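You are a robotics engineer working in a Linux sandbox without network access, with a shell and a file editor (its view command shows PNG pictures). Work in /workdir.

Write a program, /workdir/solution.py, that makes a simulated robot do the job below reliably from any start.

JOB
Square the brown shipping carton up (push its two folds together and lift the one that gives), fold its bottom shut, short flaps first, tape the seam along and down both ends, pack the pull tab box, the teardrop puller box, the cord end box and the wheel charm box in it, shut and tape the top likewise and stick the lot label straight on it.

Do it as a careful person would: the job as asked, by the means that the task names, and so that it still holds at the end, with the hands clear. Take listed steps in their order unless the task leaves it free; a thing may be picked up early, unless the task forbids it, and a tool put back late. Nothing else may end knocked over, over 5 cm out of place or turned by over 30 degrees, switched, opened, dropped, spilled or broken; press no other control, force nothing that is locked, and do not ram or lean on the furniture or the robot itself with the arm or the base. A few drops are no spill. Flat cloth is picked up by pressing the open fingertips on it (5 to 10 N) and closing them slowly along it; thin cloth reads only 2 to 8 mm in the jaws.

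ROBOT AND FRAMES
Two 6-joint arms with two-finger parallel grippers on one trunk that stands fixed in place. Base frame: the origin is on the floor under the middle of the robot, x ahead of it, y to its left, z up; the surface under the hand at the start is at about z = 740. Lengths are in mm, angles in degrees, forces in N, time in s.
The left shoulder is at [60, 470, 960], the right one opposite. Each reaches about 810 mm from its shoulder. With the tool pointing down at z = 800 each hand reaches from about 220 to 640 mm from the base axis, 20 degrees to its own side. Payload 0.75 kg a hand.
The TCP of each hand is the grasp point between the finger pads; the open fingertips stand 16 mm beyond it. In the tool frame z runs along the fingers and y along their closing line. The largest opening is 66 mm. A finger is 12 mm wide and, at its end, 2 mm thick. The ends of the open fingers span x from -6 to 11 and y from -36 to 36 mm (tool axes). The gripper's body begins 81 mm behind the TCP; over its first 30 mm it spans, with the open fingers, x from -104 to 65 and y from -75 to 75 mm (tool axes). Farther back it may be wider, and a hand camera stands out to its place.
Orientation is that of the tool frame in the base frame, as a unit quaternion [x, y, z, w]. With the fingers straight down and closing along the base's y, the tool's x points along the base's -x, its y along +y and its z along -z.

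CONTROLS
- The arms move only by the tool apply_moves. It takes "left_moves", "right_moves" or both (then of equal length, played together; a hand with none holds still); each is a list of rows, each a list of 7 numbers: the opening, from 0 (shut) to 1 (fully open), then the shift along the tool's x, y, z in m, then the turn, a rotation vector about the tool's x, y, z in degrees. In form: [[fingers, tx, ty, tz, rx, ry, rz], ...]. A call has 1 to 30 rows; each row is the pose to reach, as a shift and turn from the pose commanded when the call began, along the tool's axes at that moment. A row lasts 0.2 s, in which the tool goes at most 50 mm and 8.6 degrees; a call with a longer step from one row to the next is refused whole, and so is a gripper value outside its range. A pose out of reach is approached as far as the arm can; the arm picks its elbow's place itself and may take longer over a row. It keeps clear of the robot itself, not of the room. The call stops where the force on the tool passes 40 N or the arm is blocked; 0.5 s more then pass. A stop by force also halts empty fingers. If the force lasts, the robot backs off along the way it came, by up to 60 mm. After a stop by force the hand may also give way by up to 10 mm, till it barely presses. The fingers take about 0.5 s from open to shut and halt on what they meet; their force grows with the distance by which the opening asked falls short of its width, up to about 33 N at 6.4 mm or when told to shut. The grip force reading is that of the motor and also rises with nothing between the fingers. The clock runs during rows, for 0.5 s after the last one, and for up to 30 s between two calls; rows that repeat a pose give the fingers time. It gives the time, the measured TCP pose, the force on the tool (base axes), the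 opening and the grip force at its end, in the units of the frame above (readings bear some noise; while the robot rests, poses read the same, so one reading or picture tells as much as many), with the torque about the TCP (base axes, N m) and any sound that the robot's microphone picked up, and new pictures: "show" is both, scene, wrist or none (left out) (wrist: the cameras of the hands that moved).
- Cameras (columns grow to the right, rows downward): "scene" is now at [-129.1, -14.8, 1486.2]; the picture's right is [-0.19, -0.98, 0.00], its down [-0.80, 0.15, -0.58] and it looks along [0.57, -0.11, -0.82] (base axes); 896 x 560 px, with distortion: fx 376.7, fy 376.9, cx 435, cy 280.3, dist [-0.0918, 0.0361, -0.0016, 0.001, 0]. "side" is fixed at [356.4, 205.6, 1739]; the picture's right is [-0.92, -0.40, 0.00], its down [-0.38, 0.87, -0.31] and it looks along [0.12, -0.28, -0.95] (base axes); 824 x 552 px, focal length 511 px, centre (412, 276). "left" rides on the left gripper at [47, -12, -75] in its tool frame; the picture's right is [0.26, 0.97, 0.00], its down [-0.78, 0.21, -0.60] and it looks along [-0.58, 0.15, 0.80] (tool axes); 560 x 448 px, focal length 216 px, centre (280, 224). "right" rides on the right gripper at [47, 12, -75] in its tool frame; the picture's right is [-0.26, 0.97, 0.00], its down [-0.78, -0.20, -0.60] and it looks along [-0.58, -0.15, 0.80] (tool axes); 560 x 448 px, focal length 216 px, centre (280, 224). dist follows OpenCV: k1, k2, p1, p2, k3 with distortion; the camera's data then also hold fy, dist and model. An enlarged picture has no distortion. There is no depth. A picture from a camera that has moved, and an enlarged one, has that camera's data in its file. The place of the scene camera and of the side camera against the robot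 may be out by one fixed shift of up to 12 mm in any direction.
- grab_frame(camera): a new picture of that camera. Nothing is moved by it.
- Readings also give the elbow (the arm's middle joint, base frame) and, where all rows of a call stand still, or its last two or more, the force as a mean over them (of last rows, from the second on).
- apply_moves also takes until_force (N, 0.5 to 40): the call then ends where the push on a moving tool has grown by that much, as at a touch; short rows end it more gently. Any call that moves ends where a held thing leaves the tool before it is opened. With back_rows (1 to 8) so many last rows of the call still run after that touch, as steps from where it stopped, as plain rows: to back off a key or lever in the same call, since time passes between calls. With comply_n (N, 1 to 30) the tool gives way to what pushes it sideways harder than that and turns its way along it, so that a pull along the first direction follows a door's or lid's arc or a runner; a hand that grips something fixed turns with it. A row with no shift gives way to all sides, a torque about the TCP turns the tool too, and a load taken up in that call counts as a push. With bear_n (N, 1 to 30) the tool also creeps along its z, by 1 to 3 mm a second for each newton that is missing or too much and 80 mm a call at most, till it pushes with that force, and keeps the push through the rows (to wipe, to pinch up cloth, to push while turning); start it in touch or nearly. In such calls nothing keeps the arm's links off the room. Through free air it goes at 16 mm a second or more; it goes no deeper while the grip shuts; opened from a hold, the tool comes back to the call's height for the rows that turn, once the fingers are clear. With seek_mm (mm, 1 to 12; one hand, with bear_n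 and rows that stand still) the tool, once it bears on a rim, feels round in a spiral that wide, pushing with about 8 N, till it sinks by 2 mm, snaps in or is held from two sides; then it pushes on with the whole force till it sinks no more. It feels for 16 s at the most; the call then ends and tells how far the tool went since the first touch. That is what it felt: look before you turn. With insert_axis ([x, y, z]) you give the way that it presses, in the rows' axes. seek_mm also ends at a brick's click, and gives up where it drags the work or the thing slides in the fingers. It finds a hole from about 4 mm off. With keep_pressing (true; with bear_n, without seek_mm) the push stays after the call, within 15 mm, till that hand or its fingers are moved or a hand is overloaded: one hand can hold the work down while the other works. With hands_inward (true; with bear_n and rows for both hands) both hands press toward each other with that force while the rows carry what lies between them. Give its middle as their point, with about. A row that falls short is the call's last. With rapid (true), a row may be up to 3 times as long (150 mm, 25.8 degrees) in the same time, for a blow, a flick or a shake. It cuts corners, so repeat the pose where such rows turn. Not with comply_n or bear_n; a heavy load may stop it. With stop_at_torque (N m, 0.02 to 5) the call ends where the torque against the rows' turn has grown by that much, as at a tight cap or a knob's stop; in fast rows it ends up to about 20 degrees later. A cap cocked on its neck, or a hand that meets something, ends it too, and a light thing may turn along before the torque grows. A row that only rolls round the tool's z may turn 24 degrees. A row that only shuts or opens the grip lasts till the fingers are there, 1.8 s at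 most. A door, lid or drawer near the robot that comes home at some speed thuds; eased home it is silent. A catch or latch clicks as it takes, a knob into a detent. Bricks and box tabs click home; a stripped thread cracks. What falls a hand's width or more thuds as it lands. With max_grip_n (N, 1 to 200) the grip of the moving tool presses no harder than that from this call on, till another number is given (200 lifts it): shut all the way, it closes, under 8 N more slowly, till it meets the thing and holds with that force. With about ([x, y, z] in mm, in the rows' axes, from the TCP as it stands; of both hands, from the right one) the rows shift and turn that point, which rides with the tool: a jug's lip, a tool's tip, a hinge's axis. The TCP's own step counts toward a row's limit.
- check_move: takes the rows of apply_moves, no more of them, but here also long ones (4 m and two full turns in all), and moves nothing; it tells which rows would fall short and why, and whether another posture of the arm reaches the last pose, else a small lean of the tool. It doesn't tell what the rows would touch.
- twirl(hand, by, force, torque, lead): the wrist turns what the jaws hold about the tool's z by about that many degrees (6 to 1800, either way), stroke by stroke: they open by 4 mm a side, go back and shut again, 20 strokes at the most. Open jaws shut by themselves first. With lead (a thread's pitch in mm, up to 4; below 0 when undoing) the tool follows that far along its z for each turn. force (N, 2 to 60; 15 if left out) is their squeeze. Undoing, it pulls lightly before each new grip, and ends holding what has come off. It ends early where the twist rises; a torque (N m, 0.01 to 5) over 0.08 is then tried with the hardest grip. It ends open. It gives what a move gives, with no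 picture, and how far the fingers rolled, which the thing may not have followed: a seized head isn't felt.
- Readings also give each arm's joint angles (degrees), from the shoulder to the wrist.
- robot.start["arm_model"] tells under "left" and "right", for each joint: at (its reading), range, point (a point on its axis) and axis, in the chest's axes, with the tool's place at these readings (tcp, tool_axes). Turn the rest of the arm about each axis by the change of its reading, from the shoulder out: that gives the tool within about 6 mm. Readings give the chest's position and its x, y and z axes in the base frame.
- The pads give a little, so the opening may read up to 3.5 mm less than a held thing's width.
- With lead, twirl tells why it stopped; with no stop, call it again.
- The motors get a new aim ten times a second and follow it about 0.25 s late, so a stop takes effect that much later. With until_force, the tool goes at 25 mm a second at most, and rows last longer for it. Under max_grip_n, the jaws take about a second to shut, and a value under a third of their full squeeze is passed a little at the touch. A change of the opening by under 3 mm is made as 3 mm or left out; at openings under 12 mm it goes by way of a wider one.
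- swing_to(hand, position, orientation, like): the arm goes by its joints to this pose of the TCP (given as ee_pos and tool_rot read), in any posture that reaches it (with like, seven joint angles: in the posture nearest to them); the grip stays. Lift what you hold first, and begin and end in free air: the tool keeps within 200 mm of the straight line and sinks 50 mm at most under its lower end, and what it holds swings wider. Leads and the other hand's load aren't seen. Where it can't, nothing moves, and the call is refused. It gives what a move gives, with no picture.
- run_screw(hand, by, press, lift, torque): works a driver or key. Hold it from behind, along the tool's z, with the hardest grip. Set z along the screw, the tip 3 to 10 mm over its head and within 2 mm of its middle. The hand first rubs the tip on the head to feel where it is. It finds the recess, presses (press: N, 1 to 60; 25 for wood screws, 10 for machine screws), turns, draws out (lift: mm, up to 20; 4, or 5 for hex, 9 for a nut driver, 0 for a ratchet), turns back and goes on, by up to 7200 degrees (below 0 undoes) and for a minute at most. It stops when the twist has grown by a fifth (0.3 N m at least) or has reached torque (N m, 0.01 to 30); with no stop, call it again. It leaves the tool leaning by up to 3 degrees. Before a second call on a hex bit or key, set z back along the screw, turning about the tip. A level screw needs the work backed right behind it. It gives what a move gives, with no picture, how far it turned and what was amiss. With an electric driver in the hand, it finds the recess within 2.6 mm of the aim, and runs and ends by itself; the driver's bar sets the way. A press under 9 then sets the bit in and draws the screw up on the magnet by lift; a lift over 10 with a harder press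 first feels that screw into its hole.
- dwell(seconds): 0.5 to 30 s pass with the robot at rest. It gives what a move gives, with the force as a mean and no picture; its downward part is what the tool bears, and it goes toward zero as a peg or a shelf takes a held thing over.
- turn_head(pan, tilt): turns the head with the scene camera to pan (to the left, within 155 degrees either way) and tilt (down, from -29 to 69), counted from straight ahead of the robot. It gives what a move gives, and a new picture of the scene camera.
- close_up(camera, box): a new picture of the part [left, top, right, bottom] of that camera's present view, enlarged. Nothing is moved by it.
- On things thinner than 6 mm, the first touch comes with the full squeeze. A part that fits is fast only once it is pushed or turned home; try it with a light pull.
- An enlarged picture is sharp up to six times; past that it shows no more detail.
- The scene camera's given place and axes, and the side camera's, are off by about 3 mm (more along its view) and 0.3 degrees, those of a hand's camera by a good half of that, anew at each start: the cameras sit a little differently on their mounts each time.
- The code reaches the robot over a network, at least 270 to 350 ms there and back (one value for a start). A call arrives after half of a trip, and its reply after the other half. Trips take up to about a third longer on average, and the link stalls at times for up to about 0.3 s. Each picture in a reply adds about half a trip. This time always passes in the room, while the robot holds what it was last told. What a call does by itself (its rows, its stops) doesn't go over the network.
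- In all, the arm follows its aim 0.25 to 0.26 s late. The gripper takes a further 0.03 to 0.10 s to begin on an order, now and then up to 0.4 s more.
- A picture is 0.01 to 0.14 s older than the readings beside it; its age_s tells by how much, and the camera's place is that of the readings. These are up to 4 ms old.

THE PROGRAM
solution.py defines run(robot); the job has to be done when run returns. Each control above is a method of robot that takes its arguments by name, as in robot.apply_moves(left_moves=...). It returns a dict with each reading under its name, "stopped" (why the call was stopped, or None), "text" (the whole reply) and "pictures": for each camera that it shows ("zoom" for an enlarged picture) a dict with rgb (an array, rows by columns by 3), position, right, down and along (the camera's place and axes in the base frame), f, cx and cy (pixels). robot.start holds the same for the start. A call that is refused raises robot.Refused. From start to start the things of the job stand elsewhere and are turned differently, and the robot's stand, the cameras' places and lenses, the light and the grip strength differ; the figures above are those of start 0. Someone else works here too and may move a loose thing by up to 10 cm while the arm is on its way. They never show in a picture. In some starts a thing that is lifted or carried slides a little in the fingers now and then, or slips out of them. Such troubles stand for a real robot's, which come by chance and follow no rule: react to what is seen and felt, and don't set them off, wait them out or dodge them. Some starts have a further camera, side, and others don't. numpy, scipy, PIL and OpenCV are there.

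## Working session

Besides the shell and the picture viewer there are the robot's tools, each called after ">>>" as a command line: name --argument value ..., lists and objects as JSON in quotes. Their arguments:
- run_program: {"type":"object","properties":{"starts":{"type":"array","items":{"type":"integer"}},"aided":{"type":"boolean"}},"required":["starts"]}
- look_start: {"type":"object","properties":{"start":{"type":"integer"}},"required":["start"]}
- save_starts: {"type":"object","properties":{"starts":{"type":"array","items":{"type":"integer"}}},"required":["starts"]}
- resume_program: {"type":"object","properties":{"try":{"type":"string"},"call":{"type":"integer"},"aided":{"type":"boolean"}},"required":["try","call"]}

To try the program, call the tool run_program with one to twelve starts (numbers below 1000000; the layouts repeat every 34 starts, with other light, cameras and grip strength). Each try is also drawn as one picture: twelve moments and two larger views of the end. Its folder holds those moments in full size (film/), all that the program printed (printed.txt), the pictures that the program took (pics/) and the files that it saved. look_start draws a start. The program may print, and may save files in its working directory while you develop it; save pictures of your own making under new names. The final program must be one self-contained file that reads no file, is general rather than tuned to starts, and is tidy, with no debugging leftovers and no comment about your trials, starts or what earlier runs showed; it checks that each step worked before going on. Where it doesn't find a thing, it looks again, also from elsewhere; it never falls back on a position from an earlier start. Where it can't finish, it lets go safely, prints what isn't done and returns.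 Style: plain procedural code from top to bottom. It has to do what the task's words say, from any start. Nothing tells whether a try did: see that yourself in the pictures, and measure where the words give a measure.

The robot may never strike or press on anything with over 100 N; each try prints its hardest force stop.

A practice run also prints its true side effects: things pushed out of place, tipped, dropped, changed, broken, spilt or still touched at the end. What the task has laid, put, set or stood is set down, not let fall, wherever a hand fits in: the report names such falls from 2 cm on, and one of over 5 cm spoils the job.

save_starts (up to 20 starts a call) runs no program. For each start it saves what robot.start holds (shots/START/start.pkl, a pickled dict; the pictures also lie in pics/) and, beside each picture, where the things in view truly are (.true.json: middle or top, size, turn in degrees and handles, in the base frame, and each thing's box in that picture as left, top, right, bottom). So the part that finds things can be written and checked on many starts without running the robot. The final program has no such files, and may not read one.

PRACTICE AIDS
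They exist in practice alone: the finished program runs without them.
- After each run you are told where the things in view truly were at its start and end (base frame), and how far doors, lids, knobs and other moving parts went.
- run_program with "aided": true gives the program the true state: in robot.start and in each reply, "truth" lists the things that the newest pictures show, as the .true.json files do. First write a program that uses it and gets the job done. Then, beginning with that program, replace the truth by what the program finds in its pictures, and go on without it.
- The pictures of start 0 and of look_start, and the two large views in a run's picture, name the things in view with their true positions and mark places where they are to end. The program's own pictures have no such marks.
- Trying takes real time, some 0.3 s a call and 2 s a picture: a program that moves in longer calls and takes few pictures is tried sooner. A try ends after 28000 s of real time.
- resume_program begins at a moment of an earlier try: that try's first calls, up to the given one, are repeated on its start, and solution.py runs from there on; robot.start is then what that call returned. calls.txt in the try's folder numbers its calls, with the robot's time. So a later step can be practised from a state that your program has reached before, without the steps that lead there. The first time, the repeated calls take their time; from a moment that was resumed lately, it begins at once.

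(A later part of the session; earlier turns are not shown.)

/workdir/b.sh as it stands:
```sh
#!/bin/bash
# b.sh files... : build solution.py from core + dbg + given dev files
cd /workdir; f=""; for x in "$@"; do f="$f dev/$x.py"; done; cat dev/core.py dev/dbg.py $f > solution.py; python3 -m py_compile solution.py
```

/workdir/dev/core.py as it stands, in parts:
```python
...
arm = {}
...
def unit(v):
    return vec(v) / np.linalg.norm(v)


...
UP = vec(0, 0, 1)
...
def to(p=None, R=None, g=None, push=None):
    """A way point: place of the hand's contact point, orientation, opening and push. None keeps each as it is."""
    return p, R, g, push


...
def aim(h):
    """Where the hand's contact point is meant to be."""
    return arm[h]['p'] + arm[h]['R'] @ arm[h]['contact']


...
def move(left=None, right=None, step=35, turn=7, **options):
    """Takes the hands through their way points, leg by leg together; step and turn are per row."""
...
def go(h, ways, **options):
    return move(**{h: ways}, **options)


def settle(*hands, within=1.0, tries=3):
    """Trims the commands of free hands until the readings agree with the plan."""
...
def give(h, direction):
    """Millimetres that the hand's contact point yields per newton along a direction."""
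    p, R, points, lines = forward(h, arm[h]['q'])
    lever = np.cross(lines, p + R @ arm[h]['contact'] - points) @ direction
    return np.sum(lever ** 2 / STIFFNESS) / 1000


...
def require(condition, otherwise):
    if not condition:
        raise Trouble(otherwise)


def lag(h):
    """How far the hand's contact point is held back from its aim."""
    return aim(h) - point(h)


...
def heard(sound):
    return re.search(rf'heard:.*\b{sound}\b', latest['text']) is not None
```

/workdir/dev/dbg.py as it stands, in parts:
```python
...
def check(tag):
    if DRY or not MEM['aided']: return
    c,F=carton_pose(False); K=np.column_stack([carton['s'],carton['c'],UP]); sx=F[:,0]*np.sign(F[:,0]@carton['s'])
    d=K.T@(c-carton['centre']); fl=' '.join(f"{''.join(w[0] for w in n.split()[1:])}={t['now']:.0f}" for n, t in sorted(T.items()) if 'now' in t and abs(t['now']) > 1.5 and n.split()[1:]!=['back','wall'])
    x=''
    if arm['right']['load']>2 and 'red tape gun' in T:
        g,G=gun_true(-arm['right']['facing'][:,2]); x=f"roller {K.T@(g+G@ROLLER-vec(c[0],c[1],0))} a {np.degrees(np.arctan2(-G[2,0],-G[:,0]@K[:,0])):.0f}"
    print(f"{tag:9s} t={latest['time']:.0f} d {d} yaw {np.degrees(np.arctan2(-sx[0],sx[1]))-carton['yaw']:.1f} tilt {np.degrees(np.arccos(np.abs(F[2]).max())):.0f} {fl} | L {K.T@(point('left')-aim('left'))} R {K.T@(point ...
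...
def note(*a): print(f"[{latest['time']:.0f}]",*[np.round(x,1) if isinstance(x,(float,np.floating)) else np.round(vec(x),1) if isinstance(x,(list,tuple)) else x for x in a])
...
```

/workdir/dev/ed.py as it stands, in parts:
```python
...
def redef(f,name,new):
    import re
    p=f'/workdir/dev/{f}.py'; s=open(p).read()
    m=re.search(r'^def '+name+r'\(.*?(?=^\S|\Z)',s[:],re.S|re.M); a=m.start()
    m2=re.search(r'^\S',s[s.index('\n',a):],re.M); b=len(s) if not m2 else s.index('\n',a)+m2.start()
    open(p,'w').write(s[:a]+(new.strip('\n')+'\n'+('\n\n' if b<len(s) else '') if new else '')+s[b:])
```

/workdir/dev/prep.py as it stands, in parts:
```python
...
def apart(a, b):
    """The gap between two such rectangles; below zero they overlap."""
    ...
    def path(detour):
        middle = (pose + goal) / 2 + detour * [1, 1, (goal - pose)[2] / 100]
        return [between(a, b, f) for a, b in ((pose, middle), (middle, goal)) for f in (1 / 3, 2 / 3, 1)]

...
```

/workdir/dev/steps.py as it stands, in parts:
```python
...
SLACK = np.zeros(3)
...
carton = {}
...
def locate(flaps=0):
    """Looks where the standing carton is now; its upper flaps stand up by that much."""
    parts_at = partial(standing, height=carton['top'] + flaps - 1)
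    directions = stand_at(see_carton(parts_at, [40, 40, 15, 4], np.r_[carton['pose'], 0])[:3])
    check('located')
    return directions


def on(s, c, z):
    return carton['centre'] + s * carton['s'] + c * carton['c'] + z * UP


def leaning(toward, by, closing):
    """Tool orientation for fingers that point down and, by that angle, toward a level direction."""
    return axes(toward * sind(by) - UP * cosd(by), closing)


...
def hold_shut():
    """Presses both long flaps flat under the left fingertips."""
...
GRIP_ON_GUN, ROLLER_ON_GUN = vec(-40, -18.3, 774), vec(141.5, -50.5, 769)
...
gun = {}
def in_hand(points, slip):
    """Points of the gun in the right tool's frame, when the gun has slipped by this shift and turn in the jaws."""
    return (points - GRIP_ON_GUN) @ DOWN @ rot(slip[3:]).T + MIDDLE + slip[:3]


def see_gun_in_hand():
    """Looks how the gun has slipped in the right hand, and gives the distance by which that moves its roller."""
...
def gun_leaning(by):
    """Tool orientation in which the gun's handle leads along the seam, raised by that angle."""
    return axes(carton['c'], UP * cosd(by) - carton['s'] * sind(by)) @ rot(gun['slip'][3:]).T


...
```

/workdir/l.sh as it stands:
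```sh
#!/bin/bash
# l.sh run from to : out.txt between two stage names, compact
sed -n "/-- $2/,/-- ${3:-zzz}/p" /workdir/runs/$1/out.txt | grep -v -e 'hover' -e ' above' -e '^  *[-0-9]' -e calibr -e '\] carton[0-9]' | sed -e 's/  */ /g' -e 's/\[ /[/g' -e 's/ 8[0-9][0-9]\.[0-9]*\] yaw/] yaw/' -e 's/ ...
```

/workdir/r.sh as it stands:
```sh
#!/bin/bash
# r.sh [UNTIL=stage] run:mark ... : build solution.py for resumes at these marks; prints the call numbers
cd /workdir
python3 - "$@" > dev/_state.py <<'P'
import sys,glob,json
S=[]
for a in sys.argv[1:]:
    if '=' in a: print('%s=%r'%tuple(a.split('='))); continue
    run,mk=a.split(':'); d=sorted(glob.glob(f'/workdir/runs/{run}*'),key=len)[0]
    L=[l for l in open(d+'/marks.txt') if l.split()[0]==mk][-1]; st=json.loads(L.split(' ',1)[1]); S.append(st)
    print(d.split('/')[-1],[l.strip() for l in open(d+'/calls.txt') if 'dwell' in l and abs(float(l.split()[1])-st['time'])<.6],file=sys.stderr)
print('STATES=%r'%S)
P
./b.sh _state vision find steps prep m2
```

```bash
cd /workdir; cat dev/dbg.py dev/e36.py; cat dev/dry.py | head -120
```

```text
# ---- debugging aids
import builtins, json
from PIL import Image
np.set_printoptions(precision=1, suppress=True, linewidth=200)
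T = {}
MEM = {}; WARN=[0]
def print(*a):
    if bot is not None and hasattr(bot, 'apply_moves'): builtins.print(*a, file=open('out.txt', 'a'))
    else: builtins.print(*a)
def rep(h, tag='', J=0):
    a = arm[h]
    print(f"{tag} t={latest['time']:.0f} {h[0]} aim {aim(h)} err {point(h)-aim(h)} rot {rotvec(a['facing']@a['R'].T)} F {a['force']} w {a['width']}" + (f" J {a['angles']}" if J else ''))
def dproj(c, P):
    d = np.atleast_2d(vec(P)) - c['position']; x = d@c['right']/(d@c['along']); y = d@c['down']/(d@c['along'])
    if c.get('dist') is not None:
        k1, k2, p1, p2, k3 = c['dist']; r2 = x*x+y*y; k = 1+r2*(k1+r2*(k2+r2*k3))
        x, y = x*k+2*p1*x*y+p2*(r2+2*x*x), y*k+p1*(r2+2*y*y)+2*p2*x*y
    return np.column_stack([c['cx']+c['f']*x, c['cy']+c.get('fy', c['f'])*y])
def dsave(p, name):
    Image.fromarray(p['rgb']).save(name+'.png')
    json.dump({k: (np.asarray(v).tolist()) for k, v in p.items() if k != 'rgb'}, open(name+'.json', 'w'))
def snap(cam, name, P=None, size=300):
    c = p = bot.grab_frame(camera=cam)['pictures'][cam]
    if P is not None:
        u, v = dproj(c, P)[0]; H, W = c['rgb'].shape[:2]; hw = min(W/2, c['f']*size/2/np.linalg.norm(vec(P)-c['position'])); hh = hw*H/W
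        u = np.clip(u, hw, W-hw); v = np.clip(v, hh, H-hh)
        p = bot.close_up(camera=cam, box=[int(u-hw), int(v-hh), int(u+hw), int(v+hh)])['pictures']['zoom']
    dsave(p, name); return p
def tru(*names, cams=('scene', 'side')):
    T.clear()
    for c in cams:
        if c=='side' and not MEM.get('side'): continue
        for t in bot.grab_frame(camera=c).get('truth') or []: T[t['name'].replace('brown shipping carton', 'C')] = t
    for n, t in T.items():
        if any(k in n for k in names): print('   ', n, {k: v for k, v in t.items() if k in ('centre', 'top', 'yaw', 'tilt', 'now', 'foot_top_z')})
    return T
def angs(tag='', cams=('side',)):
    tru(cams=cams)
    print('  ', tag, ' '.join(f"{''.join(w[0] for w in n.split()[1:])}={t['now']:.0f}" for n, t in sorted(T.items()) if 'now' in t and abs(t['now']) > 1.5), '|', ' '.join(f"{n} {t.get('centre', t.get('top'))} y{t['yaw']} t{t.get('tilt')}" for n, t in T.items() if n in ('C', 'C inside')))
def flat_truth():
    t = tru()['C inside']; C = rz(t['yaw']+90); c = vec(t['top'][0], t['top'][1], 0)+C@vec(40, 0, 0)
    return C, (lambda x, y, z: c+C@vec(x, y, z))
import pickle, zlib, base64
SKIP=[None]
def resume(robot):
    global bot
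    STATE=min(STATES,key=lambda s:abs(s['time']-robot.start['time'])); st=pickle.loads(zlib.decompress(base64.b64decode(STATE['blob'])))
    bot=robot; arm.update(st['arm']); eyes.update(st['eyes']); seen.update(st['seen']); carton.update(st['carton']); gun.update(st['gun']); MEM.update(st['mem']); SKIP[0]=STATE['name']
    take_readings(robot.start)
def mark(name):
    take_readings(bot.dwell(seconds=.5))
    blob=base64.b64encode(zlib.compress(pickle.dumps(dict(arm=arm,eyes=eyes,seen=seen,carton=carton,gun=gun,mem=MEM)))).decode()
    open('marks.txt', 'a').write(name+' '+json.dumps(dict(time=latest['time'],name=name,blob=blob))+'\n')
class Done(Exception): pass
def stage(name):
    if SKIP[0] is not None:
        if SKIP[0]!=name: return False
        SKIP[0]=None
    elif name==globals().get('UNTIL'): raise Done
    else: mark(name)
    note('--',name); return True


def others(cams=('side','scene')):
    tru(cams=cams)
    for n,t in T.items():
        if not n.startswith('C ') and not n.endswith('box') and 'label' not in n and 'leaflet' not in n: print('     ',n,{k:v for k,v in t.items() if k not in('name','box')})
def gun_true(zguess):
    """true gun pose (origin, axes) from truth"""
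    g=tru()['red tape gun']; c=vec(g['centre']); d=unit(vec(g['handles'][0])-c)
    u=unit(UP-d*(UP@d)); v=np.cross(d,u); al=np.clip(cosd(g['tilt'])/u[2],-1,1)
    z=max((al*u+s*np.sqrt(1-al*al)*v for s in(1,-1)),key=lambda z:z@zguess)
    a=np.degrees(np.arctan2(-17.5,-93.7)); x=rot(-a*z)@d
    return c,np.column_stack([x,np.cross(z,x),z])
ROLLER=vec(141.5,-50.5,0)
def gun_calib():
    a=arm['right']; c,G=gun_true(-a['facing'][:,2])
    a['contact']=a['facing'].T@(c+G@ROLLER-a['at']); Q=(G@DOWN).T@a['facing']
    print('  gun roller in hand',a['contact'],'rot',rotvec(Q),'true roller',c+G@ROLLER); return Q
def carton_true():
    """centre and axes (x along length left->right wall, y front->back wall, z bottom->top) of the erected carton"""
    tru(); X=Z=None; pts=[]
    A=lambda n,k='axis': vec(T[n][k])
    print('   T',{n[2:]:(t.get('pivot'),t.get('axis'),t.get('now')) for n,t in T.items() if n.startswith('C ') and 'pivot' in t}, T.get('C'), T.get('C inside'))
def carton_pose(show=True):
    """true centre and axes of the squared carton: X toward the left wall, Y toward the back wall, Z toward its top"""
    tru(); rows=[];
    loc={'left bottom flap':(-112,0,-42),'right bottom flap':(112,0,-42),'left top flap':(-112,0,42),'right top flap':(112,0,42),'front bottom flap':(0,-76,-46),'back bottom flap':(0,77,-46),'front top flap':(0,-76,46),'back top flap':(0,77,46)}
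    A=[];B=[]
    for n,l in loc.items():
        if 'C '+n in T: A.append(l); B.append(T['C '+n]['pivot'])
    for n,l in {'C':(0,-76,0),'C back wall':(0,77,0),'C left wall':(-112,0,0),'C right wall':(112,0,0)}.items():
        if n in T: A.append(l); B.append(T[n]['centre'])
    if len(A)<3 or np.linalg.matrix_rank(vec(A)-A[0],5)<2: return vec(*carton['centre'][:2],0),rz(carton['yaw']+90)
    A=vec(A)*[-1,1,1];B=vec(B); r,e=Rotation.align_vectors(B-B.mean(0),A-A.mean(0)); F=r.as_matrix(); c=B.mean(0)-F@A.mean(0)
    if show: builtins.print('   carton',c,'X',np.round(F[:,0],2).tolist(),'Z',np.round(F[:,2],2).tolist(),f'n{len(A)} e{e/len(A)**.5:.1f}',' '.join(f"{''.join(w[0] for w in n.split()[1:])}={t['now']:.0f}" for n, t in sorted(T.items()) if 'now' in t and abs(t['now']) > 1.5),file=open('out.txt','a'))
    return c,F
_take=take_readings
def take_readings(reply):
    for l in reply.get('text','').split('\n'):
        if l and not l.startswith(('time:','left_','right_','chest','head','left joints allow','right joints allow','picture','truth')) and 'stops so far' not in l: print('   >>',l[:260])
    return _take(reply)
_command_for=command_for
def command_for(h,p,R,push):
    r=_command_for(h,p,R,push); q=arm[h]['q']; lo,hi=arm[h]['range']
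    if (q[2]<30 or (q-lo).min()<3 or (hi-q).min()<3) and latest['time']!=WARN[0]: WARN[0]=latest['time']; print('   !! limit',h,p,q)
    return r

def kframe(show=True):
    """work frame of the standing carton: s along the seam (leftward), c across (away), z true height"""
    c,F=carton_pose(show); s=F[:,0]*np.sign(F[1,0]); s=unit([s[0],s[1],0]); K=np.column_stack([s,np.cross(s,UP),UP])
    return K,(lambda *v: vec(c[0],c[1],0)+K@vec(*v))
DRY=False; EXPECT=None
def expect(c,X,Z):
    global EXPECT
    EXPECT=vec(c),np.column_stack([unit(X),np.cross(unit(Z),unit(X)),unit(Z)])
AIDED=[True]
def check(tag):
    if DRY or not MEM['aided']: return
    c,F=carton_pose(False); K=np.column_stack([carton['s'],carton['c'],UP]); sx=F[:,0]*np.sign(F[:,0]@carton['s'])
    d=K.T@(c-carton['centre']); fl=' '.join(f"{''.join(w[0] for w in n.split()[1:])}={t['now']:.0f}" for n, t in sorted(T.items()) if 'now' in t and abs(t['now']) > 1.5 and n.split()[1:]!=['back','wall'])
    x=''
    if arm['right']['load']>2 and 'red tape gun' in T:
        g,G=gun_true(-arm['right']['facing'][:,2]); x=f"roller {K.T@(g+G@ROLLER-vec(c[0],c[1],0))} a {np.degrees(np.arctan2(-G[2,0],-G[:,0]@K[:,0])):.0f}"
    print(f"{tag:9s} t={latest['time']:.0f} d {d} yaw {np.degrees(np.arctan2(-sx[0],sx[1]))-carton['yaw']:.1f} tilt {np.degrees(np.arccos(np.abs(F[2]).max())):.0f} {fl} | L {K.T@(point('left')-aim('left'))} R {K.T@(point('right')-aim('right'))}",x)
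MARKS=()
def see():
    c,F=carton_pose(False); sx=F[:,0]*np.sign(F[1,0]); return stand_at(c,np.degrees(np.arctan2(-sx[0],sx[1])))
def note(*a): print(f"[{latest['time']:.0f}]",*[np.round(x,1) if isinstance(x,(float,np.floating)) else np.round(vec(x),1) if isinstance(x,(list,tuple)) else x for x in a])
NV=[0]
def noteview(tag,view,mask,parts,pose,share,guess=None):
    if tag=='carton' and MEM.get('aided'): tru(); view['truth']=dict(T,guess=guess,pose=pose,parts=parts)
    NV[0]+=1; name=f'{tag}{NV[0]:02d}'; note(name,pose,'share %.2f'%share); im=view['rgb'].copy(); e=rim(view,mask,parts)
    if len(e):
        for p,g in zip(e,gaps(view,e,parts)): cv2.circle(im,tuple(map(int,p)),2,(0,255,0) if abs(g)<2.5 else (255,0,255) if g>0 else (0,0,255),-1)
    Image.fromarray(im).save(name+'.png'); keepview(name,view)
def keepview(name,view):
    import pickle; pickle.dump({**{k:view[k] for k in('camera','position','axes','f','centre')},'png':cv2.imencode('.png',view['rgb'])[1],'truth':dict(view.get('truth',{}))},open(name+'.pkl','wb'))
def flat_report(tag,goal=None):
    if DRY or not MEM['aided']: return
    tru(cams=('scene',)); t=T.get('C'); w=T['C left wall']['now'] if 'C left wall' in T else 180-T['C back wall']['now'] if 'C back wall' in T else None
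    note(tag,'true',t and (t['centre'],t['yaw']+90,t.get('tilt')).__repr__(),'wall',w,'goal',goal,'L',point('left')-aim('left'),'R',point('right')-aim('right'))
def box_report(tag,name,*poses):
    if DRY or not MEM['aided']: return
    tru(cams=('left','scene')); t=T.get(name); a=arm['left']
    if not t: return note(tag,name,'unseen')
    x=[vec(*(p[:2]-t['centre'][:2]),upper_side(p[2]-t['yaw'])) for p in poses]
    if a['holds']: x+=['in hand',a['facing'].T@(vec(t['centre'])-point('left')),'tilt',t.get('tilt'),'w',a['width']]
    note(tag,name[:5],*x)
def gun_report():
    if DRY or not MEM['aided']: return
    a=arm['right']; tru(cams=('scene','right'))
    if 'red tape gun' not in T: return
    c,G=gun_true(-a['facing'][:,2]); note('  gun true roller',a['facing'].T@(c+G@ROLLER-a['at']),'rot',rotvec(a['facing'].T@G@DOWN),'seen',in_hand(ROLLER_ON_GUN,gun['slip']))
def label_report(tag):
    if DRY or not MEM['aided']: return
    tru(cams=('scene','left')); K=np.column_stack([carton['s'],carton['c'],UP]); t=T.get('lot label')
    if t: note(tag,K.T@(vec(t['centre'])-carton['centre']),'yaw',upper_side(t['yaw']-carton['yaw']),t['tilt'],t['foot_top_z'],'w',arm['left']['width'])
import traceback
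_send=send
def send(rows,**o):
    w=' '.join(f'{f.name}:{f.lineno}' for f in traceback.extract_stack() if f.filename==send.__code__.co_filename and f.name not in('run','job','both','go','move','send','attempt','<module>'))
    try: return _send(rows,**o)
    finally:
        if not DRY: open('log.txt','a').write(f"{latest['time']:.0f} {w} "+' | '.join(f"{h[0]} {aim(h).round()} e{point(h)-aim(h)} r{rotvec(arm[h]['facing']@arm[h]['R'].T).round()} F{arm[h]['force'].round()} w{arm[h]['width']} q{arm[h]['angles'].round()}" for h in rows).replace('. ',' ').replace('.]',']').replace('  ',' ').replace('  ',' ').replace('[ ','[')+'\n')
# ---- end of aids


def run(robot):
    resume(robot); carton['top'] = top = BOTTOM
    a = arm['right']
    s, c = locate()
    for L, z in ((0, 774), (0, 764), (20, 768), (32, 768)):
      try:
        GRIP_ON_GUN[2] = z; GRIP_ON_GUN[0] = -40 - L / 4
        a['contact'], gun['slip'] = MIDDLE, vec(0, 0, 0, 0, L, 0)
        Q = DOWN @ rot(gun['slip'][3:]).T
        pose = hover('tape gun', 'right', lambda pose: (at(pose, GRIP_ON_GUN) + 70 * UP, rz(pose[2]) @ Q))
        grip = at(pose, GRIP_ON_GUN)
        go('right', to(grip + 35 * UP, rz(pose[2]) @ Q)); settle('right')
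        go('right', [to(grip)] + SHUT_JAWS, step=10)
        a.update(holds='tape gun', load=3.4, load_at=vec(-70, 25, 0))
        note('=== variant', L, z, a['width'], latest['right_gripper_force'])
        go('right', [gun_raised(pose, f) for f in np.linspace(.125, 1, 8)], step=15, turn=4)
        go('right', [gun_raised(pose, 1, 60), gun_aloft()], step=20, turn=5)
        go('right', to(on(-172, 0, top + 190), gun_leaning(68)), step=25, turn=5)
        see_gun_in_hand()
        a['contact'] = in_hand(ROLLER_ON_GUN, gun['slip'])
        go('right', [to(on(-152, 0, top - 25), gun_leaning(90)), to(on(-134, 0, top - 48))], step=20)
        settle('right')
        a['contact'] = MIDDLE; p0 = aim('right')
        for k in range(4, 41, 4):
            a['contact'] = MIDDLE
            go('right', [to(p0 + .8 * k * s * 0, gun_leaning(90 + k)), to(), to()], turn=2)
            a['contact'] = in_hand(ROLLER_ON_GUN, gun['slip'])
            r = heard('rip'); tru(); g, G = gun_true(-a['facing'][:, 2])
            print(k, 'F %.1f give %.1f' % (lag('right') @ s / give('right', s), give('right', s)), 'w', a['width'], 'pry %.0f' % rotvec(a['facing'].T @ G @ DOWN @ rot(gun['slip'][3:]).T)[2], 'a %.0f' % np.degrees(np.arctan2(-G[2, 0], -G[:, 0] @ s)), 'RIP' * r)
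            if r or a['width'] > 29: break
        a['contact'] = MIDDLE
        go('right', [to(p0, gun_leaning(90)), to(p0 - 10 * s - 15 * UP), to(on(-200, 0, top + 170), gun_leaning(80))], step=10, turn=4)
        see_gun_in_hand()
        put_gun_down(pose)
      except Trouble as e:
        print('TROUBLE', e); let_go(['right'])
"""dry.py [start]: plays solution.py on a kinematic stand-in; prints per-call joint margins where they are poor"""
import sys,pickle,builtins,traceback,numpy as np
G={'__name__':'sol'}; exec(compile(open('/workdir/solution.py').read(),'solution.py','exec'),G); globals().update({k:v for k,v in G.items() if k not in('print','__name__')})
VERB='-v' in sys.argv
sys.path.insert(0,'/workdir/dev'); from sweep import cloud; CL=cloud(.5)[::3]
class Dry:
    class Refused(Exception): pass
    def __init__(s,st):
        s.start=st; s.q={h:vec(st[h+'_joint angles'])[JOINTS] for h in HANDS}; s.t=0; s.g={h:1 for h in HANDS}; s.cmd={}
        start_arms(s)
    def reply(s):
        r={'stopped':None,'text':'heard: rip','time':s.t,'chest position':s.start['chest position']}
        for h in HANDS:
            p,R=forward(h,s.q[h])[:2]
            r.update({h+'_ee_pos':p,h+'_tool_rot':Rotation.from_matrix(R).as_quat(),h+'_joint angles':np.insert(s.q[h],2,0),h+'_wrist_force':np.zeros(3),h+'_torque':np.zeros(3),h+'_gripper_width':max(66*s.g[h],51 if getattr(s,'grip',0)==14 and h=='left' else 21 if arm[h]['contact'] is G['MIDDLE'] else 3),h+'_gripper_force':0})
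        return r
    def line(s): return ' '.join([f'{f.name}:{f.lineno}' for f in traceback.extract_stack() if f.filename=='solution.py' and f.lineno>OFFS and f.name not in('run','job','both')][-2:])
    def apply_moves(s,**k):
        s.grip=k.get('max_grip_n',getattr(s,'grip',0))
        for h in HANDS:
            if h+'_moves' not in k: continue
            p0,R0=s.cmd[h]; Q=[s.q[h]]; miss=0
            for r in k[h+'_moves']:
                s.cmd[h]=p0+R0@vec(r[1:4])*1000,R0@rot(r[4:]); s.g[h]=r[0]; q,m=inverse(h,*s.cmd[h],Q[-1]); Q.append(q); miss=max(miss,m)
            Q=vec(Q); s.q[h]=Q[-1]; lo,hi=arm[h]['range']; mar=np.minimum(Q-lo,hi-Q).min(0); jump=np.abs(np.diff(Q,axis=0)).max()
            bad=[f'miss {miss:.0f}']*int(miss>1)+[f'elbow {Q[:,2].min():.0f}']*int(Q[:,2].min()<38)+[f'pitch {np.abs(Q[:,4]).min():.0f}']*int(np.abs(Q[:,4]).min()<13)+[f'j{mar.argmin()} margin {mar.min():.0f}']*int(mar.min()<5)+[f'jump {jump:.0f}']*int(jump>22)
            P=np.vstack([CL@(R0@rot(r[4:])).T+p0+R0@vec(r[1:4])*1000 for r in k[h+'_moves']]); P=P[P[:,2]<843]; bad+=[f'plate {P[:,0].min():.0f}'] if len(P) and P[:,0].min()<183 else []
            if arm[h]['holds']=='tape gun':
                zz=[-(R0@rot(r[4:]))[2,2] for r in k[h+'_moves'] if (p0+R0@vec(r[1:4])*1000)[2]>850]; bad+=[f'steep {max(zz):.2f}'] if zz and max(zz)>.52 else []
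            if bad or VERB: print('L',s.line(),h[0],aim(h).round(),Q[-1].round(),*bad)
        s.t+=.2*len(r)+1; return s.reply()
    def swing_to(s,hand,position,orientation,like=None):
        s.cmd[hand]=vec(position),Rotation.from_quat(orientation).as_matrix(); s.q[hand],m=inverse(hand,*s.cmd[hand],vec(like)[JOINTS])
        if m>1 or VERB: print('L',s.line(),'swing',hand,s.q[hand].round(),round(m))
        return s.reply()
    def dwell(s,seconds): return s.reply()
OFFS=open('/workdir/solution.py').read().split('# ---- end of aids')[0].count('\n')+1+(2 if 'STATES' in G else 0)
G['DRY']=True; G['print']=lambda *a:None
for n in ('snap','mark','others','angs','rep','note'): G[n]=lambda *a,**k:None
G['carton_pose']=lambda show=True:G['EXPECT']
def feel(ways,**k):
    for h in ways: G['move'](**{h:to(vec(*aim(h)[:2],744 if k.get('hold')==5 else 740))}); arm[h]['at']=arm[h]['p'].copy(); arm[h]['facing']=arm[h]['R']
    return True
G['feel']=feel; G['lag']=lambda h:np.zeros(3); G['require']=lambda *a:None
L=pickle.load(open('/workdir/dev/layouts.pkl','rb'))
if 'find' in G:
    G['find']=lambda name,hand=None:seen[name]
    G['glance']=lambda name,cam,near:near
    def sg(): gun['slip']=np.zeros(6); return 0
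    G['see_gun_in_hand']=sg; G['look']=G['spot_rectangle']=G['keepview']=lambda *a:None
    G['see_carton']=lambda parts,spread,guess:vec(guess)
    G['far_things']=lambda:vec([(seen["label"][0]+45,y) for y in np.arange(-450,-140,20)+seen["label"][1]])
    def fr(tag,goal=None):
        if tag=='dragged': seen['flat carton']=goal
    G['flat_report']=fr
st=pickle.load(open('/workdir/shots/29/start.pkl','rb'))
for n in [int(a) for a in sys.argv[1:] if a.isdigit()] or [29]:
    print('== layout',n)
    if 'find' in G: seen.clear(); seen.update({k:v.copy() for k,v in L[n].items() if k in THINGS}); G['table_edges']=lambda:L[n]['edges']
    try: G['run'](Dry(st))
    except Trouble as e: print('TROUBLE',e)
    if 'find' in G and VERB: print({k[:4]:v.round().tolist() for k,v in seen.items()})
```

```bash
cd /workdir; ./l.sh 067_start18 gunb flip | sed -E 's/ (bbf|fbf|lbf|rbf)=90//g; s/ \| L \[[^]]*\]//' | head -50; ls runs | tail -12; grep -h "gripper_force" runs/067_start*/calls.txt | head -3; cat dev/ed.py
```

```text
[575] -- gunb
[591] gun10 [-0.1 0.7 -1.4 -0.7 2.3 0.2] share 0.71
[591] gun true roller [-181.3 -38. 10.7] rot [0.9 2.3 0.3] seen [-178.7 -31.9 11.2]
[598] -- tapeb
located t=598 d [-3.9 4.8] yaw -0.4 R [4. 2.4 -1.1] roller [-414.7 92.8 989.6] a 124
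[610] gun12 [-1.8 0.4 -0.6 -1.2 2.7 -0.2] share 0.73
[610] gun true roller [-176.1 -28.2 16.7] rot [0.2 2.3 0. ] seen [-180.4 -31. 13.7]
gun t=619 d [-3.8 5.] yaw -0.4 R [1. 1.2 1.2] roller [-136.6 -4.5 859. ] a 91
 >> heard: rip
touch t=623 d [-3.8 5.] yaw -0.4 R [5. -3.2 -3.6] roller [-125.1 0.3 869.2] a 88
 >> heard: rip
wall t=627 d [-3.6 5.1] yaw -0.2 R [10.1 -3. -3.3] roller [-124.8 1.5 902.8] a 88
over t=632 d [-3.5 5.2] yaw -0.2 R [0.1 1.7 1.3] roller [-92.1 3.9 931.4] a 89
 >> heard: rip
edge t=636 d [-3.6 5.1] yaw -0.2 R [-2.3 -2.2 -3.8] roller [-87.3 -0.9 920.1] a 90
 >> heard: rip, rip
half t=646 d [-3.8 5.6] yaw -0.1 R [-0. -2.8 -3.8] roller [1.3 0.2 921.1] a 91
 >> heard: rip, rip
s60 t=650 d [-3.9 5.8] yaw -0.1 btf=2 R [-7. -7. -4.5] roller [51.4 -5.3 920. ] a 59
 >> heard: rip
s90 t=654 d [-3.8 6.] yaw -0.2 btf=2 R [-5.4 -9.1 -12. ] roller [74.6 -8.5 920.7] a 41
 >> heard: rip
s105 t=657 d [-3.7 6.1] yaw -0.3 btf=2 R [-3.9 -10.4 -15. ] roller [88.9 -11.4 920.1] a 37
 >> heard: rip
s114 t=660 d [-3.6 6.1] yaw -0.3 btf=2 R [-3.1 -10.6 -15.7] roller [97.3 -11.1 921. ] a 36
t20 t=664 d [-3.6 6.3] yaw -0.3 btf=2 R [-4. -5.3 -13.6] roller [105. -6. 920.] a 36
t40 t=667 d [-3.4 6.3] yaw -0.4 btf=2 R [-10.3 -1.1 -4.6] roller [108.4 -3.6 920.8] a 37
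t60 t=670 d [-3.3 6.3] yaw -0.3 btf=2 R [-15.5 4.8 1.2] roller [109.7 2.3 919.6] a 38
t80 t=673 d [-3.3 6.4] yaw -0.2 btf=2 R [-19.8 10.5 11.4] roller [106.9 7.6 924.9] a 37
t90 t=676 d [-3.1 6.5] yaw -0.2 btf=2 R [-22.1 12.4 12.6] roller [101.7 9.7 925.6] a 36
 >> heard: rip
wall2 t=681 d [-3.2 6.6] yaw -0.2 btf=2 R [-36.9 17.1 46.8] roller [80.7 12.8 920.3] a 25
cut t=685 d [-3.2 6.8] yaw -0.1 btf=2 R [-35.8 16.8 40.5] roller [76.2 12.3 920.4] a 29
 >> heard: rip
cut t=688 d [-3.2 6.9] yaw -0.1 btf=2 R [-36.2 16.8 41.8] roller [74.8 13.1 920.6] a 34
cut t=691 d [-3.2 7.] yaw -0.1 btf=2 R [-37.6 18.3 42.5] roller [72.4 14.4 920. ] a 38
cut t=695 d [-3.2 7.1] yaw -0.1 btf=2 R [-37.8 19.1 43.4] roller [70. 14.3 920.6] a 43
cut t=699 d [-3.2 7.1] yaw -0.1 btf=2 R [-38.4 21.9 46.5] roller [66. 14.2 920. ] a 53
 >> heard: rip
taped t=706 d [-4.3 3.5] yaw -0.5 R [-1.8 5.9 2.9] roller [153.8 -5.9 964.4] a 76
 >> heard: snap
[711] gun13 [-0.8 0.7 -2.2 -0.9 -0.5 0.5] share 0.69
[711] gun true roller [-177. -32.2 14.4] rot [-1.5 1.5 1.1] seen [-179.5 -32.9 1.6]
[715] -- backb
[740] -- flip
066_start29
066_start6
066_start9
067_start0
067_start18
067_start27
067_start6
067_start9
068_start6
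069_start6
070_start6
071_start6
"""ed.py helper: sub(file, old, new)"""
def sub(f,old,new,n=1):
    p=f'/workdir/dev/{f}.py'; s=open(p).read()
    assert s.count(old)>=1 and (n==0 or s.count(old)==n),(f,s.count(old),old[:60])
    open(p,'w').write(s.replace(old,new))
def redef(f,name,new):
    import re
    p=f'/workdir/dev/{f}.py'; s=open(p).read()
    m=re.search(r'^def '+name+r'\(.*?(?=^\S|\Z)',s[:],re.S|re.M); a=m.start()
    m2=re.search(r'^\S',s[s.index('\n',a):],re.M); b=len(s) if not m2 else s.index('\n',a)+m2.start()
    open(p,'w').write(s[:a]+(new.strip('\n')+'\n'+('\n\n' if b<len(s) else '') if new else '')+s[b:])
```

```bash
cd /workdir; ./b.sh vision find steps prep m2; python3 dev/dry.py -v 6 | grep -E 'gun|tape' | cut -c1-150 | head -60
```

```text
L grip_gun:1163 hover:861 r [ 465. -281.  978.] [ -1.  17. 110.  82.  75. -12.]
L grip_gun:1163 hover:862 r [ 361. -661.  844.] [-32.  14. 116.  -0.  50. -42.]
L take_gun:1198 grip_gun:1165 r [ 361. -661.  802.] [-32.  19. 118.  -0.  42. -42.]
L take_gun:1198 grip_gun:1166 r [ 361. -661.  802.] [-32.  19. 117.   0.  43. -42.]
L take_gun:1198 grip_gun:1166 r [ 361. -661.  802.] [-32.  19. 119.  -0.  42. -42.]
L take_gun:1198 grip_gun:1166 r [ 361. -661.  802.] [-32.  19. 117.   0.  43. -42.]
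L take_gun:1198 grip_gun:1167 r [ 361. -661.  774.] [-32.  24. 119.   0.  38. -42.]
L attempt:1416 take_gun:1199 r [ 385. -490.  827.] [ 29.  25. 136. -82.  64.  71.]
L attempt:1416 take_gun:1201 r [ 450. -420. 1020.] [  32.   -5.  139. -112.   61.    3.]
L tape_seam:1228 r [ 444. -261. 1099.] [  35.  -14.  136. -158.   37.  -42.]
L tape_seam:1231 r [ 432. -231.  853.] [  35.   -3.  143. -162.   53.  -12.]
L tape_seam:1232 r [ 432. -231.  853.] [  35.   -3.  143. -162.   52.  -12.]
L tape_seam:1232 r [ 432. -231.  853.] [  35.   -3.  143. -162.   52.  -12.]
L tape_seam:1232 r [ 432. -231.  853.] [  35.   -3.  143. -162.   52.  -12.]
L tape_seam:1234 r [ 426. -216.  861.] [  41.   -5.  141. -158.   50.  -11.]
L tape_seam:1237 r [ 426. -216.  903.] [  41.  -12.  137. -153.   41.  -18.]
L tape_seam:1240 r [ 416. -190.  927.] [  45.  -12.  133. -141.   40.  -33.]
L tape_seam:1242 r [ 414. -184.  921.] [  47.  -10.  134. -139.   40.  -34.]
L tape_seam:1244 r [ 382. -100.  921.] [  62.   -2.  124. -121.   50.  -47.]
L tape_seam:1246 l [411. -22. 913.] [ 39.  50.  54.  42.  76. -94.]
L tape_seam:1250 r [360. -44. 921.] [  78.   17.   99. -104.   60.  -86.]
L tape_seam:1250 r [349. -14. 921.] [  83.   30.   81.  -99.   64. -107.]
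L tape_seam:1250 r [342.   5. 921.] [  84.   35.   74.  -98.   65. -112.]
L tape_seam:1250 r [335.  23. 921.] [  85.   38.   67.  -99.   65. -117.]
L tape_seam:1252 r [333.  27. 895.] [  86.   43.   64. -103.   67. -120.]
L tape_seam:1254 r [338.  15. 893.] [  84.   41.   68. -103.   68. -124.]
L tape_seam:1258 r [338.  15. 859.] [  84.   46.   69. -104.   69. -119.]
L tape_seam:1263 r [338.  15. 859.] [  83.   39.   76. -105.   68. -110.]
L tape_seam:1263 r [338.  15. 859.] [  82.   35.   81. -106.   67. -102.]
L tape_seam:1263 r [338.  15. 859.] [  80.   31.   87. -108.   67.  -92.]
L tape_seam:1263 r [338.  15. 859.] [  78.   26.   94. -110.   66.  -79.]
L tape_seam:1265 r [319.  36. 959.] [  82.   19.   84. -101.   62.  -89.]
L tape_seam:1266 l [ 450.  140. 1009.] [  22.   30.   63.   49.   93. -101.]
L tape_seam:1268 r [ 410. -229.  969.] [  39.  -23.  134. -141.   28.  -38.]
L put_gun_down:1209 r [ 385. -490.  887.] [ 29.  12. 136. -77.  66.  57.]
L put_gun_down:1211 r [ 364. -639.  785.] [-25.  19. 123. -11.  32. -28.]
L put_gun_down:1212 r [ 361. -661.  774.] [-32.  23. 118.   1.  38. -42.]
L put_gun_down:1214 r [ 361. -661.  954.] [-32.   2. 106.   0.  70. -42.]
L grip_gun:1163 hover:861 r [ 461. -269.  905.] [  1.  27. 113.  87.  73. -25.]
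L grip_gun:1163 hover:862 r [ 361. -661.  844.] [-32.  14. 116.  -0.  50. -42.]
L take_gun:1198 grip_gun:1165 r [ 361. -661.  802.] [-32.  19. 118.  -0.  42. -42.]
L take_gun:1198 grip_gun:1166 r [ 361. -661.  802.] [-32.  19. 117.   0.  43. -42.]
L take_gun:1198 grip_gun:1166 r [ 361. -661.  802.] [-32.  19. 119.  -0.  42. -42.]
L take_gun:1198 grip_gun:1166 r [ 361. -661.  802.] [-32.  19. 117.   0.  43. -42.]
L take_gun:1198 grip_gun:1167 r [ 361. -661.  774.] [-32.  24. 119.   0.  38. -42.]
L attempt:1416 take_gun:1199 r [ 385. -490.  827.] [ 29.  25. 136. -82.  64.  71.]
L attempt:1416 take_gun:1201 r [ 450. -420. 1020.] [  32.   -5.  139. -112.   61.    3.]
L tape_seam:1228 r [ 440. -249. 1026.] [  37.   -2.  141. -161.   54.  -36.]
L tape_seam:1231 r [ 428. -219.  780.] [  38.   13.  144. -162.   71.   -7.]
L tape_seam:1232 r [ 428. -219.  780.] [  38.   14.  145. -162.   69.   -7.]
L tape_seam:1232 r [ 428. -219.  780.] [  38.   14.  144. -162.   69.   -7.]
L tape_seam:1232 r [ 428. -219.  780.] [  38.   14.  145. -162.   69.   -7.]
L tape_seam:1234 r [ 422. -204.  788.] [  43.   11.  143. -161.   67.   -5.]
L tape_seam:1237 r [ 422. -204.  830.] [  43.    2.  142. -158.   58.  -10.]
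L tape_seam:1240 r [ 412. -178.  854.] [  48.   -0.  138. -147.   55.  -22.]
L tape_seam:1242 r [ 410. -172.  848.] [  49.    2.  138. -146.   55.  -22.]
L tape_seam:1244 r [378. -88. 848.] [  64.    9.  127. -128.   59.  -33.]
L tape_seam:1246 l [407. -10. 840.] [  38.   53.   61.   45.   69. -104.]
L tape_seam:1250 r [356. -32. 848.] [  79.   26.  100. -109.   64.  -75.]
L tape_seam:1250 r [345.  -2. 848.] [  84.   39.   81. -103.   66.  -98.]
```

```bash
cd /workdir; ./l.sh 070_start6 tapeb flip | sed -E 's/ (bbf|fbf|lbf|rbf)=90//g; s/ \| L \[[^]]*\]//' | head -50; grep tape_seam runs/070_start6/log.txt | sed -E 's/tape_seam:[0-9]+ //' | cut -c1-150; cat runs/071_start6/out.txt | head -30
```

```text
[596] -- tapeb
located t=596 d [-0.7 1.8] yaw -0.9 R [0.4 1.4 0.1] roller [-245.1 51.1 910.1] a 123
[605] gun03 [-3.6 -0.8 -2.2 -0.7 5.5 -0.4] share 0.64
[605] gun true roller [-179. -30.5 21. ] rot [0.6 5. -0.6] seen [-181.4 -31.5 20.7]
gun t=614 d [-0.7 1.7] yaw -1.0 R [-0.2 0.8 1.2] roller [-139.6 2. 856.5] a 90
touch t=622 d [-0.2 1.8] yaw -0.9 R [4.4 0.4 1.8] roller [-125.8 0.9 859.5] a 83
TROUBLE the tape did not stick on the right end ['run:1868', 'job:1851', 'tape_seam:1240', 'require:341']
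605 r [439 -236 1099] e[-1.3 2 -1.5] r[-1 -0 0] F[1 3 -12] w21.8 q[40 -12 133 -143 30 -54]
610 r [426 -207 853] e[-0 1.7 0.3] r[0 -0 0] F[1 -1 2] w21.8 q[38 -4 139 -158 42 -15]
611 settle:309 r [426 -207 853] e[-0.6 0.8 -1.5] r[0 0 0] F[1 1 -13] w21.8 q[38 -4 139 -160 41 -14]
613 settle:309 r [426 -207 853] e[1.2 0.2 0.6] r[-0 -0 -0] F[3 1 -12] w21.8 q[38 -5 139 -158 41 -15]
614 settle:309 r [426 -207 853] e[0.8 0.2 1.2] r[-0 -0 0] F[0 3 -13] w21.8 q[38 -5 139 -159 41 -15]
618 r [420 -192 861] e[-3.3 4.8 -0.1] r[0 1 1] F[4 -1 -14] w22.3 q[42 -5 137 -153 39 -19]
620 bear:356 r [418 -187 861] e[-3.1 7.3 3 ] r[1 0 0] F[-4 -11 -2] w22.6 q[43 -5 137 -150 40 -20]
621 bear:356 r [414 -180 861] e[-1.6 5.6 2.9] r[1 0 0] F[-4 -11 -3] w23.2 q[45 -5 137 -148 41 -22]
622 bear:356 r [412 -174 861] e[-1.3 4.2 1.8] r[1 0 0] F[-4 -12 -1] w23.5 q[46 -4 136 -147 42 -23]
627 r [412 -174 903] e[-6.9 5.5 -2 ] r[1 1 0] F[4 -0 -13] w23.8 q[46 -10 133 -138 33 -32]
[565] carton01 [371.2 -79.1  23.8  -2.7] share 0.72
located   t=565 d [  0.3   1.6 862.6] yaw -1.1 tilt 1 bbf=90 fbf=90 lbf=90 lw=88 rbf=91 rw=88 | L [ 4.  -0.7 -0.9] R [-0.5  0.9  3.2] 
[585] === variant 0 774 21.8 22.0
[600] gun02 [-3.8 -0.8 -2.4 -0.7  6.8 -0.5] share 0.58
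[600]   gun true roller [-178.4  -29.8   26.7] rot [-0.8  6.6 -0.7] seen [-181.2  -31.2   24.4]
4 F 0.6 give 6.4 w 21.8 pry -0 a 94 
8 F 2.5 give 6.2 w 21.8 pry 1 a 95 
12 F 3.5 give 6.0 w 22.3 pry -2 a 96 
16 F 3.6 give 5.8 w 23.2 pry -6 a 96 
20 F 3.9 give 5.6 w 24.1 pry -9 a 97 
   >> heard: rip
24 F 4.6 give 5.4 w 24.9 pry -13 a 97 RIP
   >> heard: snap
[637] gun03 [-8.6 -0.8 -2.4 -0.5  7.  -0.6] share 0.64
[637]   gun true roller [-183.2  -28.5   26.3] rot [-1.1  6.3 -0.6] seen [-186.   -31.    24.8]
[671] === variant 0 764 22.0 22.5
[685] gun04 [-6.  -0.9 -3.8 -1.5  8.4 -0.9] share 0.54
[685]   gun true roller [-180.3  -31.5   18.8] rot [-0.8  7.7 -0. ] seen [-184.2  -30.    18.7]
4 F 0.8 give 6.5 w 22.0 pry -0 a 93 
8 F 2.6 give 6.4 w 22.0 pry -1 a 95 
12 F 3.3 give 6.2 w 22.3 pry -3 a 96 
16 F 3.7 give 5.9 w 23.2 pry -5 a 96 
   >> heard: rip
20 F 4.4 give 5.7 w 24.1 pry -9 a 97 RIP
   >> heard: snap
[718] gun05 [-9.9 -0.8 -4.  -1.6 14.5 -0.8] share 0.56
[718]   gun true roller [-181.1  -30.5   34.2] rot [-0.1 12.5 -0.5] seen [-184.7  -30.    37.6]
   >> right hand out of reach, approached as far as the arm can: row 24 (row 24: the arm can't take that pose from this posture; short by 6.0 mm and 2.0 degrees)
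TROUBLE a pose was out of reach
[758] === variant 20 768 22.0 22.5
```

```bash
cd /workdir; python3 - <<'E'
import sys; sys.path.insert(0,'dev')
from ed import *
redef('steps','tape_seam','''
def pry(angle):
    """Reckons with the gun as turned by that much more between the jaws, which a push across it pries apart."""
    gun['slip'][5] += angle
    arm['right']['contact'] = in_hand(ROLLER_ON_GUN, gun['slip'])


def tape_wall(end, lean, heights):
    """Rolls along an end wall (1 left, -1 right), turning the hand toward it wherever no tape is heard coming off the roll."""
    def roll(z):
        go('right', [to(on(end * 123, 0, carton['top'] + z), gun_leaning(lean), push=-5 * end * carton['s']), to()], step=5, turn=2.5)
        check(f'wall{z}'); note('   F', 5 + lag('right') @ (-end * carton['s']) / give('right', carton['s']), 'w', arm['right']['width'], 'pry', gun['slip'][5])
        return heard('rip')

    for z in heights:
        if not roll(z):
            pry(3 * end)
            while not roll(z):
                require(arm['right']['width'] < 29 and abs(gun['slip'][5]) < 30, 'the tape did not stick on an end wall')
                pry(3 * end)
            pry(2 * end)


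def tape_seam():
    """Rolls one strip up the right end, along the seam and down the left end, and cuts it."""
    if not arm['left']['push'].any():
        hold_shut()
    s, c = locate()
    top = carton['top']

    def roll(x, lean, force):
        return to(on(x, 0, top + 12), gun_leaning(lean), push=force * (.12 * s - UP))

    go('right', to(on(-172, 0, top + 190), gun_leaning(68)), step=25, turn=5)
    require(see_gun_in_hand() < 45, 'the tape gun slipped in the hand')
    loose = gun['slip'][5]
    pry(0)
    go('right', [to(on(-152, 0, top - 25), gun_leaning(92)), to(on(-140, 0, top - 58))], step=20)
    settle('right')
    check('gun')
    move(to(push=-3 * s - 15 * UP), to(on(-126, 0, top - 54)), step=5)
    tape_wall(-1, 92, (-50, -35, -20, -5))
    pry(loose - gun['slip'][5])
    move(to(push=-15 * UP), [to(on(-124, 0, top + 12), gun_leaning(92), push=SLACK), to(on(-108, 0, top + 21)), to(on(-98, 0, top + 18))], step=5, turn=3)
    check('over')
    go('right', [to(on(-96, 0, top + 12)), roll(-92, 90, 5.5), to()], step=5)
    check('edge')
    go('right', roll(0, 90, 5.5), step=10)
    require(heard('rip'), 'the tape did not stick on the seam')
    away = unit(.62 * s + .78 * c)
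    go('left', [to(push=SLACK), to(on(85, 15, top + 30)), to(on(66, 58, top + 30), leaning(-away, 50, np.cross(away, UP)), .45),
                to(on(62, 55, top + 4)), to(push=-12 * UP)], step=15)
    check('half')
    for x, lean, force in ((60, 62, 5), (92, 46, 4.7), (112, 44, 4.5), (132, 44, 2)):
        go('right', roll(x, lean, force), step=8, turn=4)
        check(f's{x}')
    go('right', [to(on(138, 0, top + 6), gun_leaning(42), push=SLACK), to(on(136, 0, top - 8), gun_leaning(36))], step=5)
    check('beyond')
    move(to(push=3 * s - 12 * UP), to(on(126, 0, top - 10)), step=5)
    tape_wall(1, 35, (-12, -25, -38, -52))
    for lean in (45, 52, 58, 65, 72):
        go('right', [to(R=gun_leaning(lean)), to()], turn=3)
        check('cut')
        if heard('snap'):
            break
    pry(loose - gun['slip'][5])
    move(to(push=-12 * UP), [to(on(126, 0, top - 52), gun_leaning(lean), push=SLACK), to(on(150, 0, top - 35), gun_leaning(65)),
                            to(on(150, -10, top + 50), gun_leaning(75))], step=15, turn=4)
    go('left', [to(push=SLACK), to(aim('left') + 40 * UP + 30 * away), to(on(200, 150, top + 100))])
    check('taped')
    go('right', [to(on(0, -20, top + 60), gun_leaning(90)), to(on(-130, -20, top + 60))])
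    see_gun_in_hand()
''')
E
./r.sh UNTIL=flip 067_start6:gunb 067_start27:gunb 067_start18:gunb; python3 - <<'E'
import subprocess
E
```

```text
067_start6 ['335 564.8 s dwell']
067_start27 ['290 465.2 s dwell']
067_start18 ['357 575.4 s dwell']
```

>>> resume_program --try "067_start6" --call 335 --aided true

```text
start 6: the program ran to its end; ended at 656 s after 91 calls; force stops 0; side effects: lot carton back bottom is still touched; lot carton front bottom is still touched; tape gun is still touched; picture: runs/072_start6/film.png
truly, at the start (base frame, mm): brown shipping carton middle [370.0, -240.0, 742.0], turned -90.0 degrees; pull tab box middle [265.0, -31.0, 757.0], turned 176.0 degrees; brown shipping carton inside top [330.0, -240.0, 818.0], turned -90.0 degrees; teardrop puller box middle [265.0, 91.0, 757.0], turned -38.0 degrees; cord end box middle [458.0, -63.0, 757.0], turned 121.0 degrees; wheel charm box middle [423.0, 71.0, 757.0], turned -21.0 degrees; lot label middle [554.0, 15.0, 815.0], turned -90.0 degrees; brown shipping carton left wall middle [370.0, -205.0, 748.0], turned to 2.0 degrees (shut 90.0, open 0.0); brown shipping carton back wall middle [370.0, -390.0, 751.0], turned to 178.0 degrees (shut 90.0, open 0.0); brown shipping carton front top flap middle [454.0, -240.0, 742.0], turned to 0.0 degrees (shut 90.0, open 0.0); brown shipping carton left top flap middle [450.0, -205.0, 748.0], turned to 0.0 degrees (shut 90.0, open 0.0); brown shipping carton back top flap middle [454.0, -390.0, 751.0], turned to 0.0 degrees (shut 90.0, open 0.0); brown shipping carton left bottom flap middle [290.0, -205.0, 748.0], turned to 0.0 degrees (shut 90.0, open 0.0); brown shipping carton front bottom flap middle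 [286.0, -240.0, 742.0], turned to 0.0 degrees (shut 90.0, open 0.0); brown shipping carton back bottom flap middle [286.0, -390.0, 751.0], turned to 0.0 degrees (shut 90.0, open 0.0); label feeder middle [580.0, 15.0, 777.0], turned -90.0 degrees
truly, at the end (base frame, mm): brown shipping carton middle [302.0, -107.0, 861.0], turned -67.0 degrees; pull tab box middle [450.0, 283.0, 757.0], turned -91.0 degrees; brown shipping carton inside top [372.0, -77.0, 901.0], turned -67.0 degrees; teardrop puller box middle [533.0, 288.0, 757.0], turned 90.0 degrees; cord end box middle [493.0, 65.0, 757.0], turned 103.0 degrees; wheel charm box middle [370.0, 288.0, 757.0], turned -90.0 degrees; lot label middle [554.0, 15.0, 815.0], turned -90.0 degrees; brown shipping carton left bottom flap middle [343.0, -11.0, 903.0], turned to 90.0 degrees (shut 90.0, open 0.0); red tape gun middle [445.0, -246.0, 996.0], turned 117.0 degrees; brown shipping carton left wall middle [329.0, 24.0, 861.0], turned to 88.3 degrees (shut 90.0, open 0.0); brown shipping carton front bottom flap middle [337.0, -92.0, 907.0], turned to 90.3 degrees (shut 90.0, open 0.0); brown shipping carton back bottom flap middle [409.0, -65.0, 907.0], turned to 90.3 degrees (shut 90.0, open 0.0); brown shipping carton back wall middle [445.0, -50.0, 861.0], turned to 91.7 degrees (shut 90.0, open 0.0); brown shipping carton right bottom flap middle [403.0, -146.0, 903.0], turned to 90.5 degrees (shut 90.0, open 0.0); brown shipping carton left top flap middle [329.0, 24.0, 781.0], turned to 1.0 degrees (shut 90.0, open 0.0); brown shipping carton front top flap middle [302.0, -107.0, 778.0], turned to 0.5 degrees (shut 90.0, open 0.0)
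truly, parts that move: brown shipping carton left wall turns from 90 (shut) to 0 (open) degrees: 2 at the start, 2 to 88.3 on the way, 88.3 at the end; brown shipping carton back wall turns from 90 (shut) to 0 (open) degrees: 178 at the start, 91.7 to 178 on the way, 91.7 at the end; brown shipping carton front top flap turns from 90 (shut) to 0 (open) degrees: 0 at the start, 0 to 0.6 on the way, 0.5 at the end; brown shipping carton left top flap turns from 90 (shut) to 0 (open) degrees: 0 at the start, 0 to 1.1 on the way, 1 at the end; brown shipping carton back top flap turns from 90 (shut) to 0 (open) degrees: 0 at the start, 0 to 0 on the way, 0 at the end; brown shipping carton left bottom flap turns from 90 (shut) to 0 (open) degrees: 0 at the start, 0 to 90 on the way, 90 at the end; brown shipping carton front bottom flap turns from 90 (shut) to 0 (open) degrees: 0 at the start, 0 to 90.3 on the way, 90.3 at the end; brown shipping carton back bottom flap turns from 90 (shut) to 0 (open) degrees: 0 at the start, 0 to 90.3 on the way, 90.3 at the end
```

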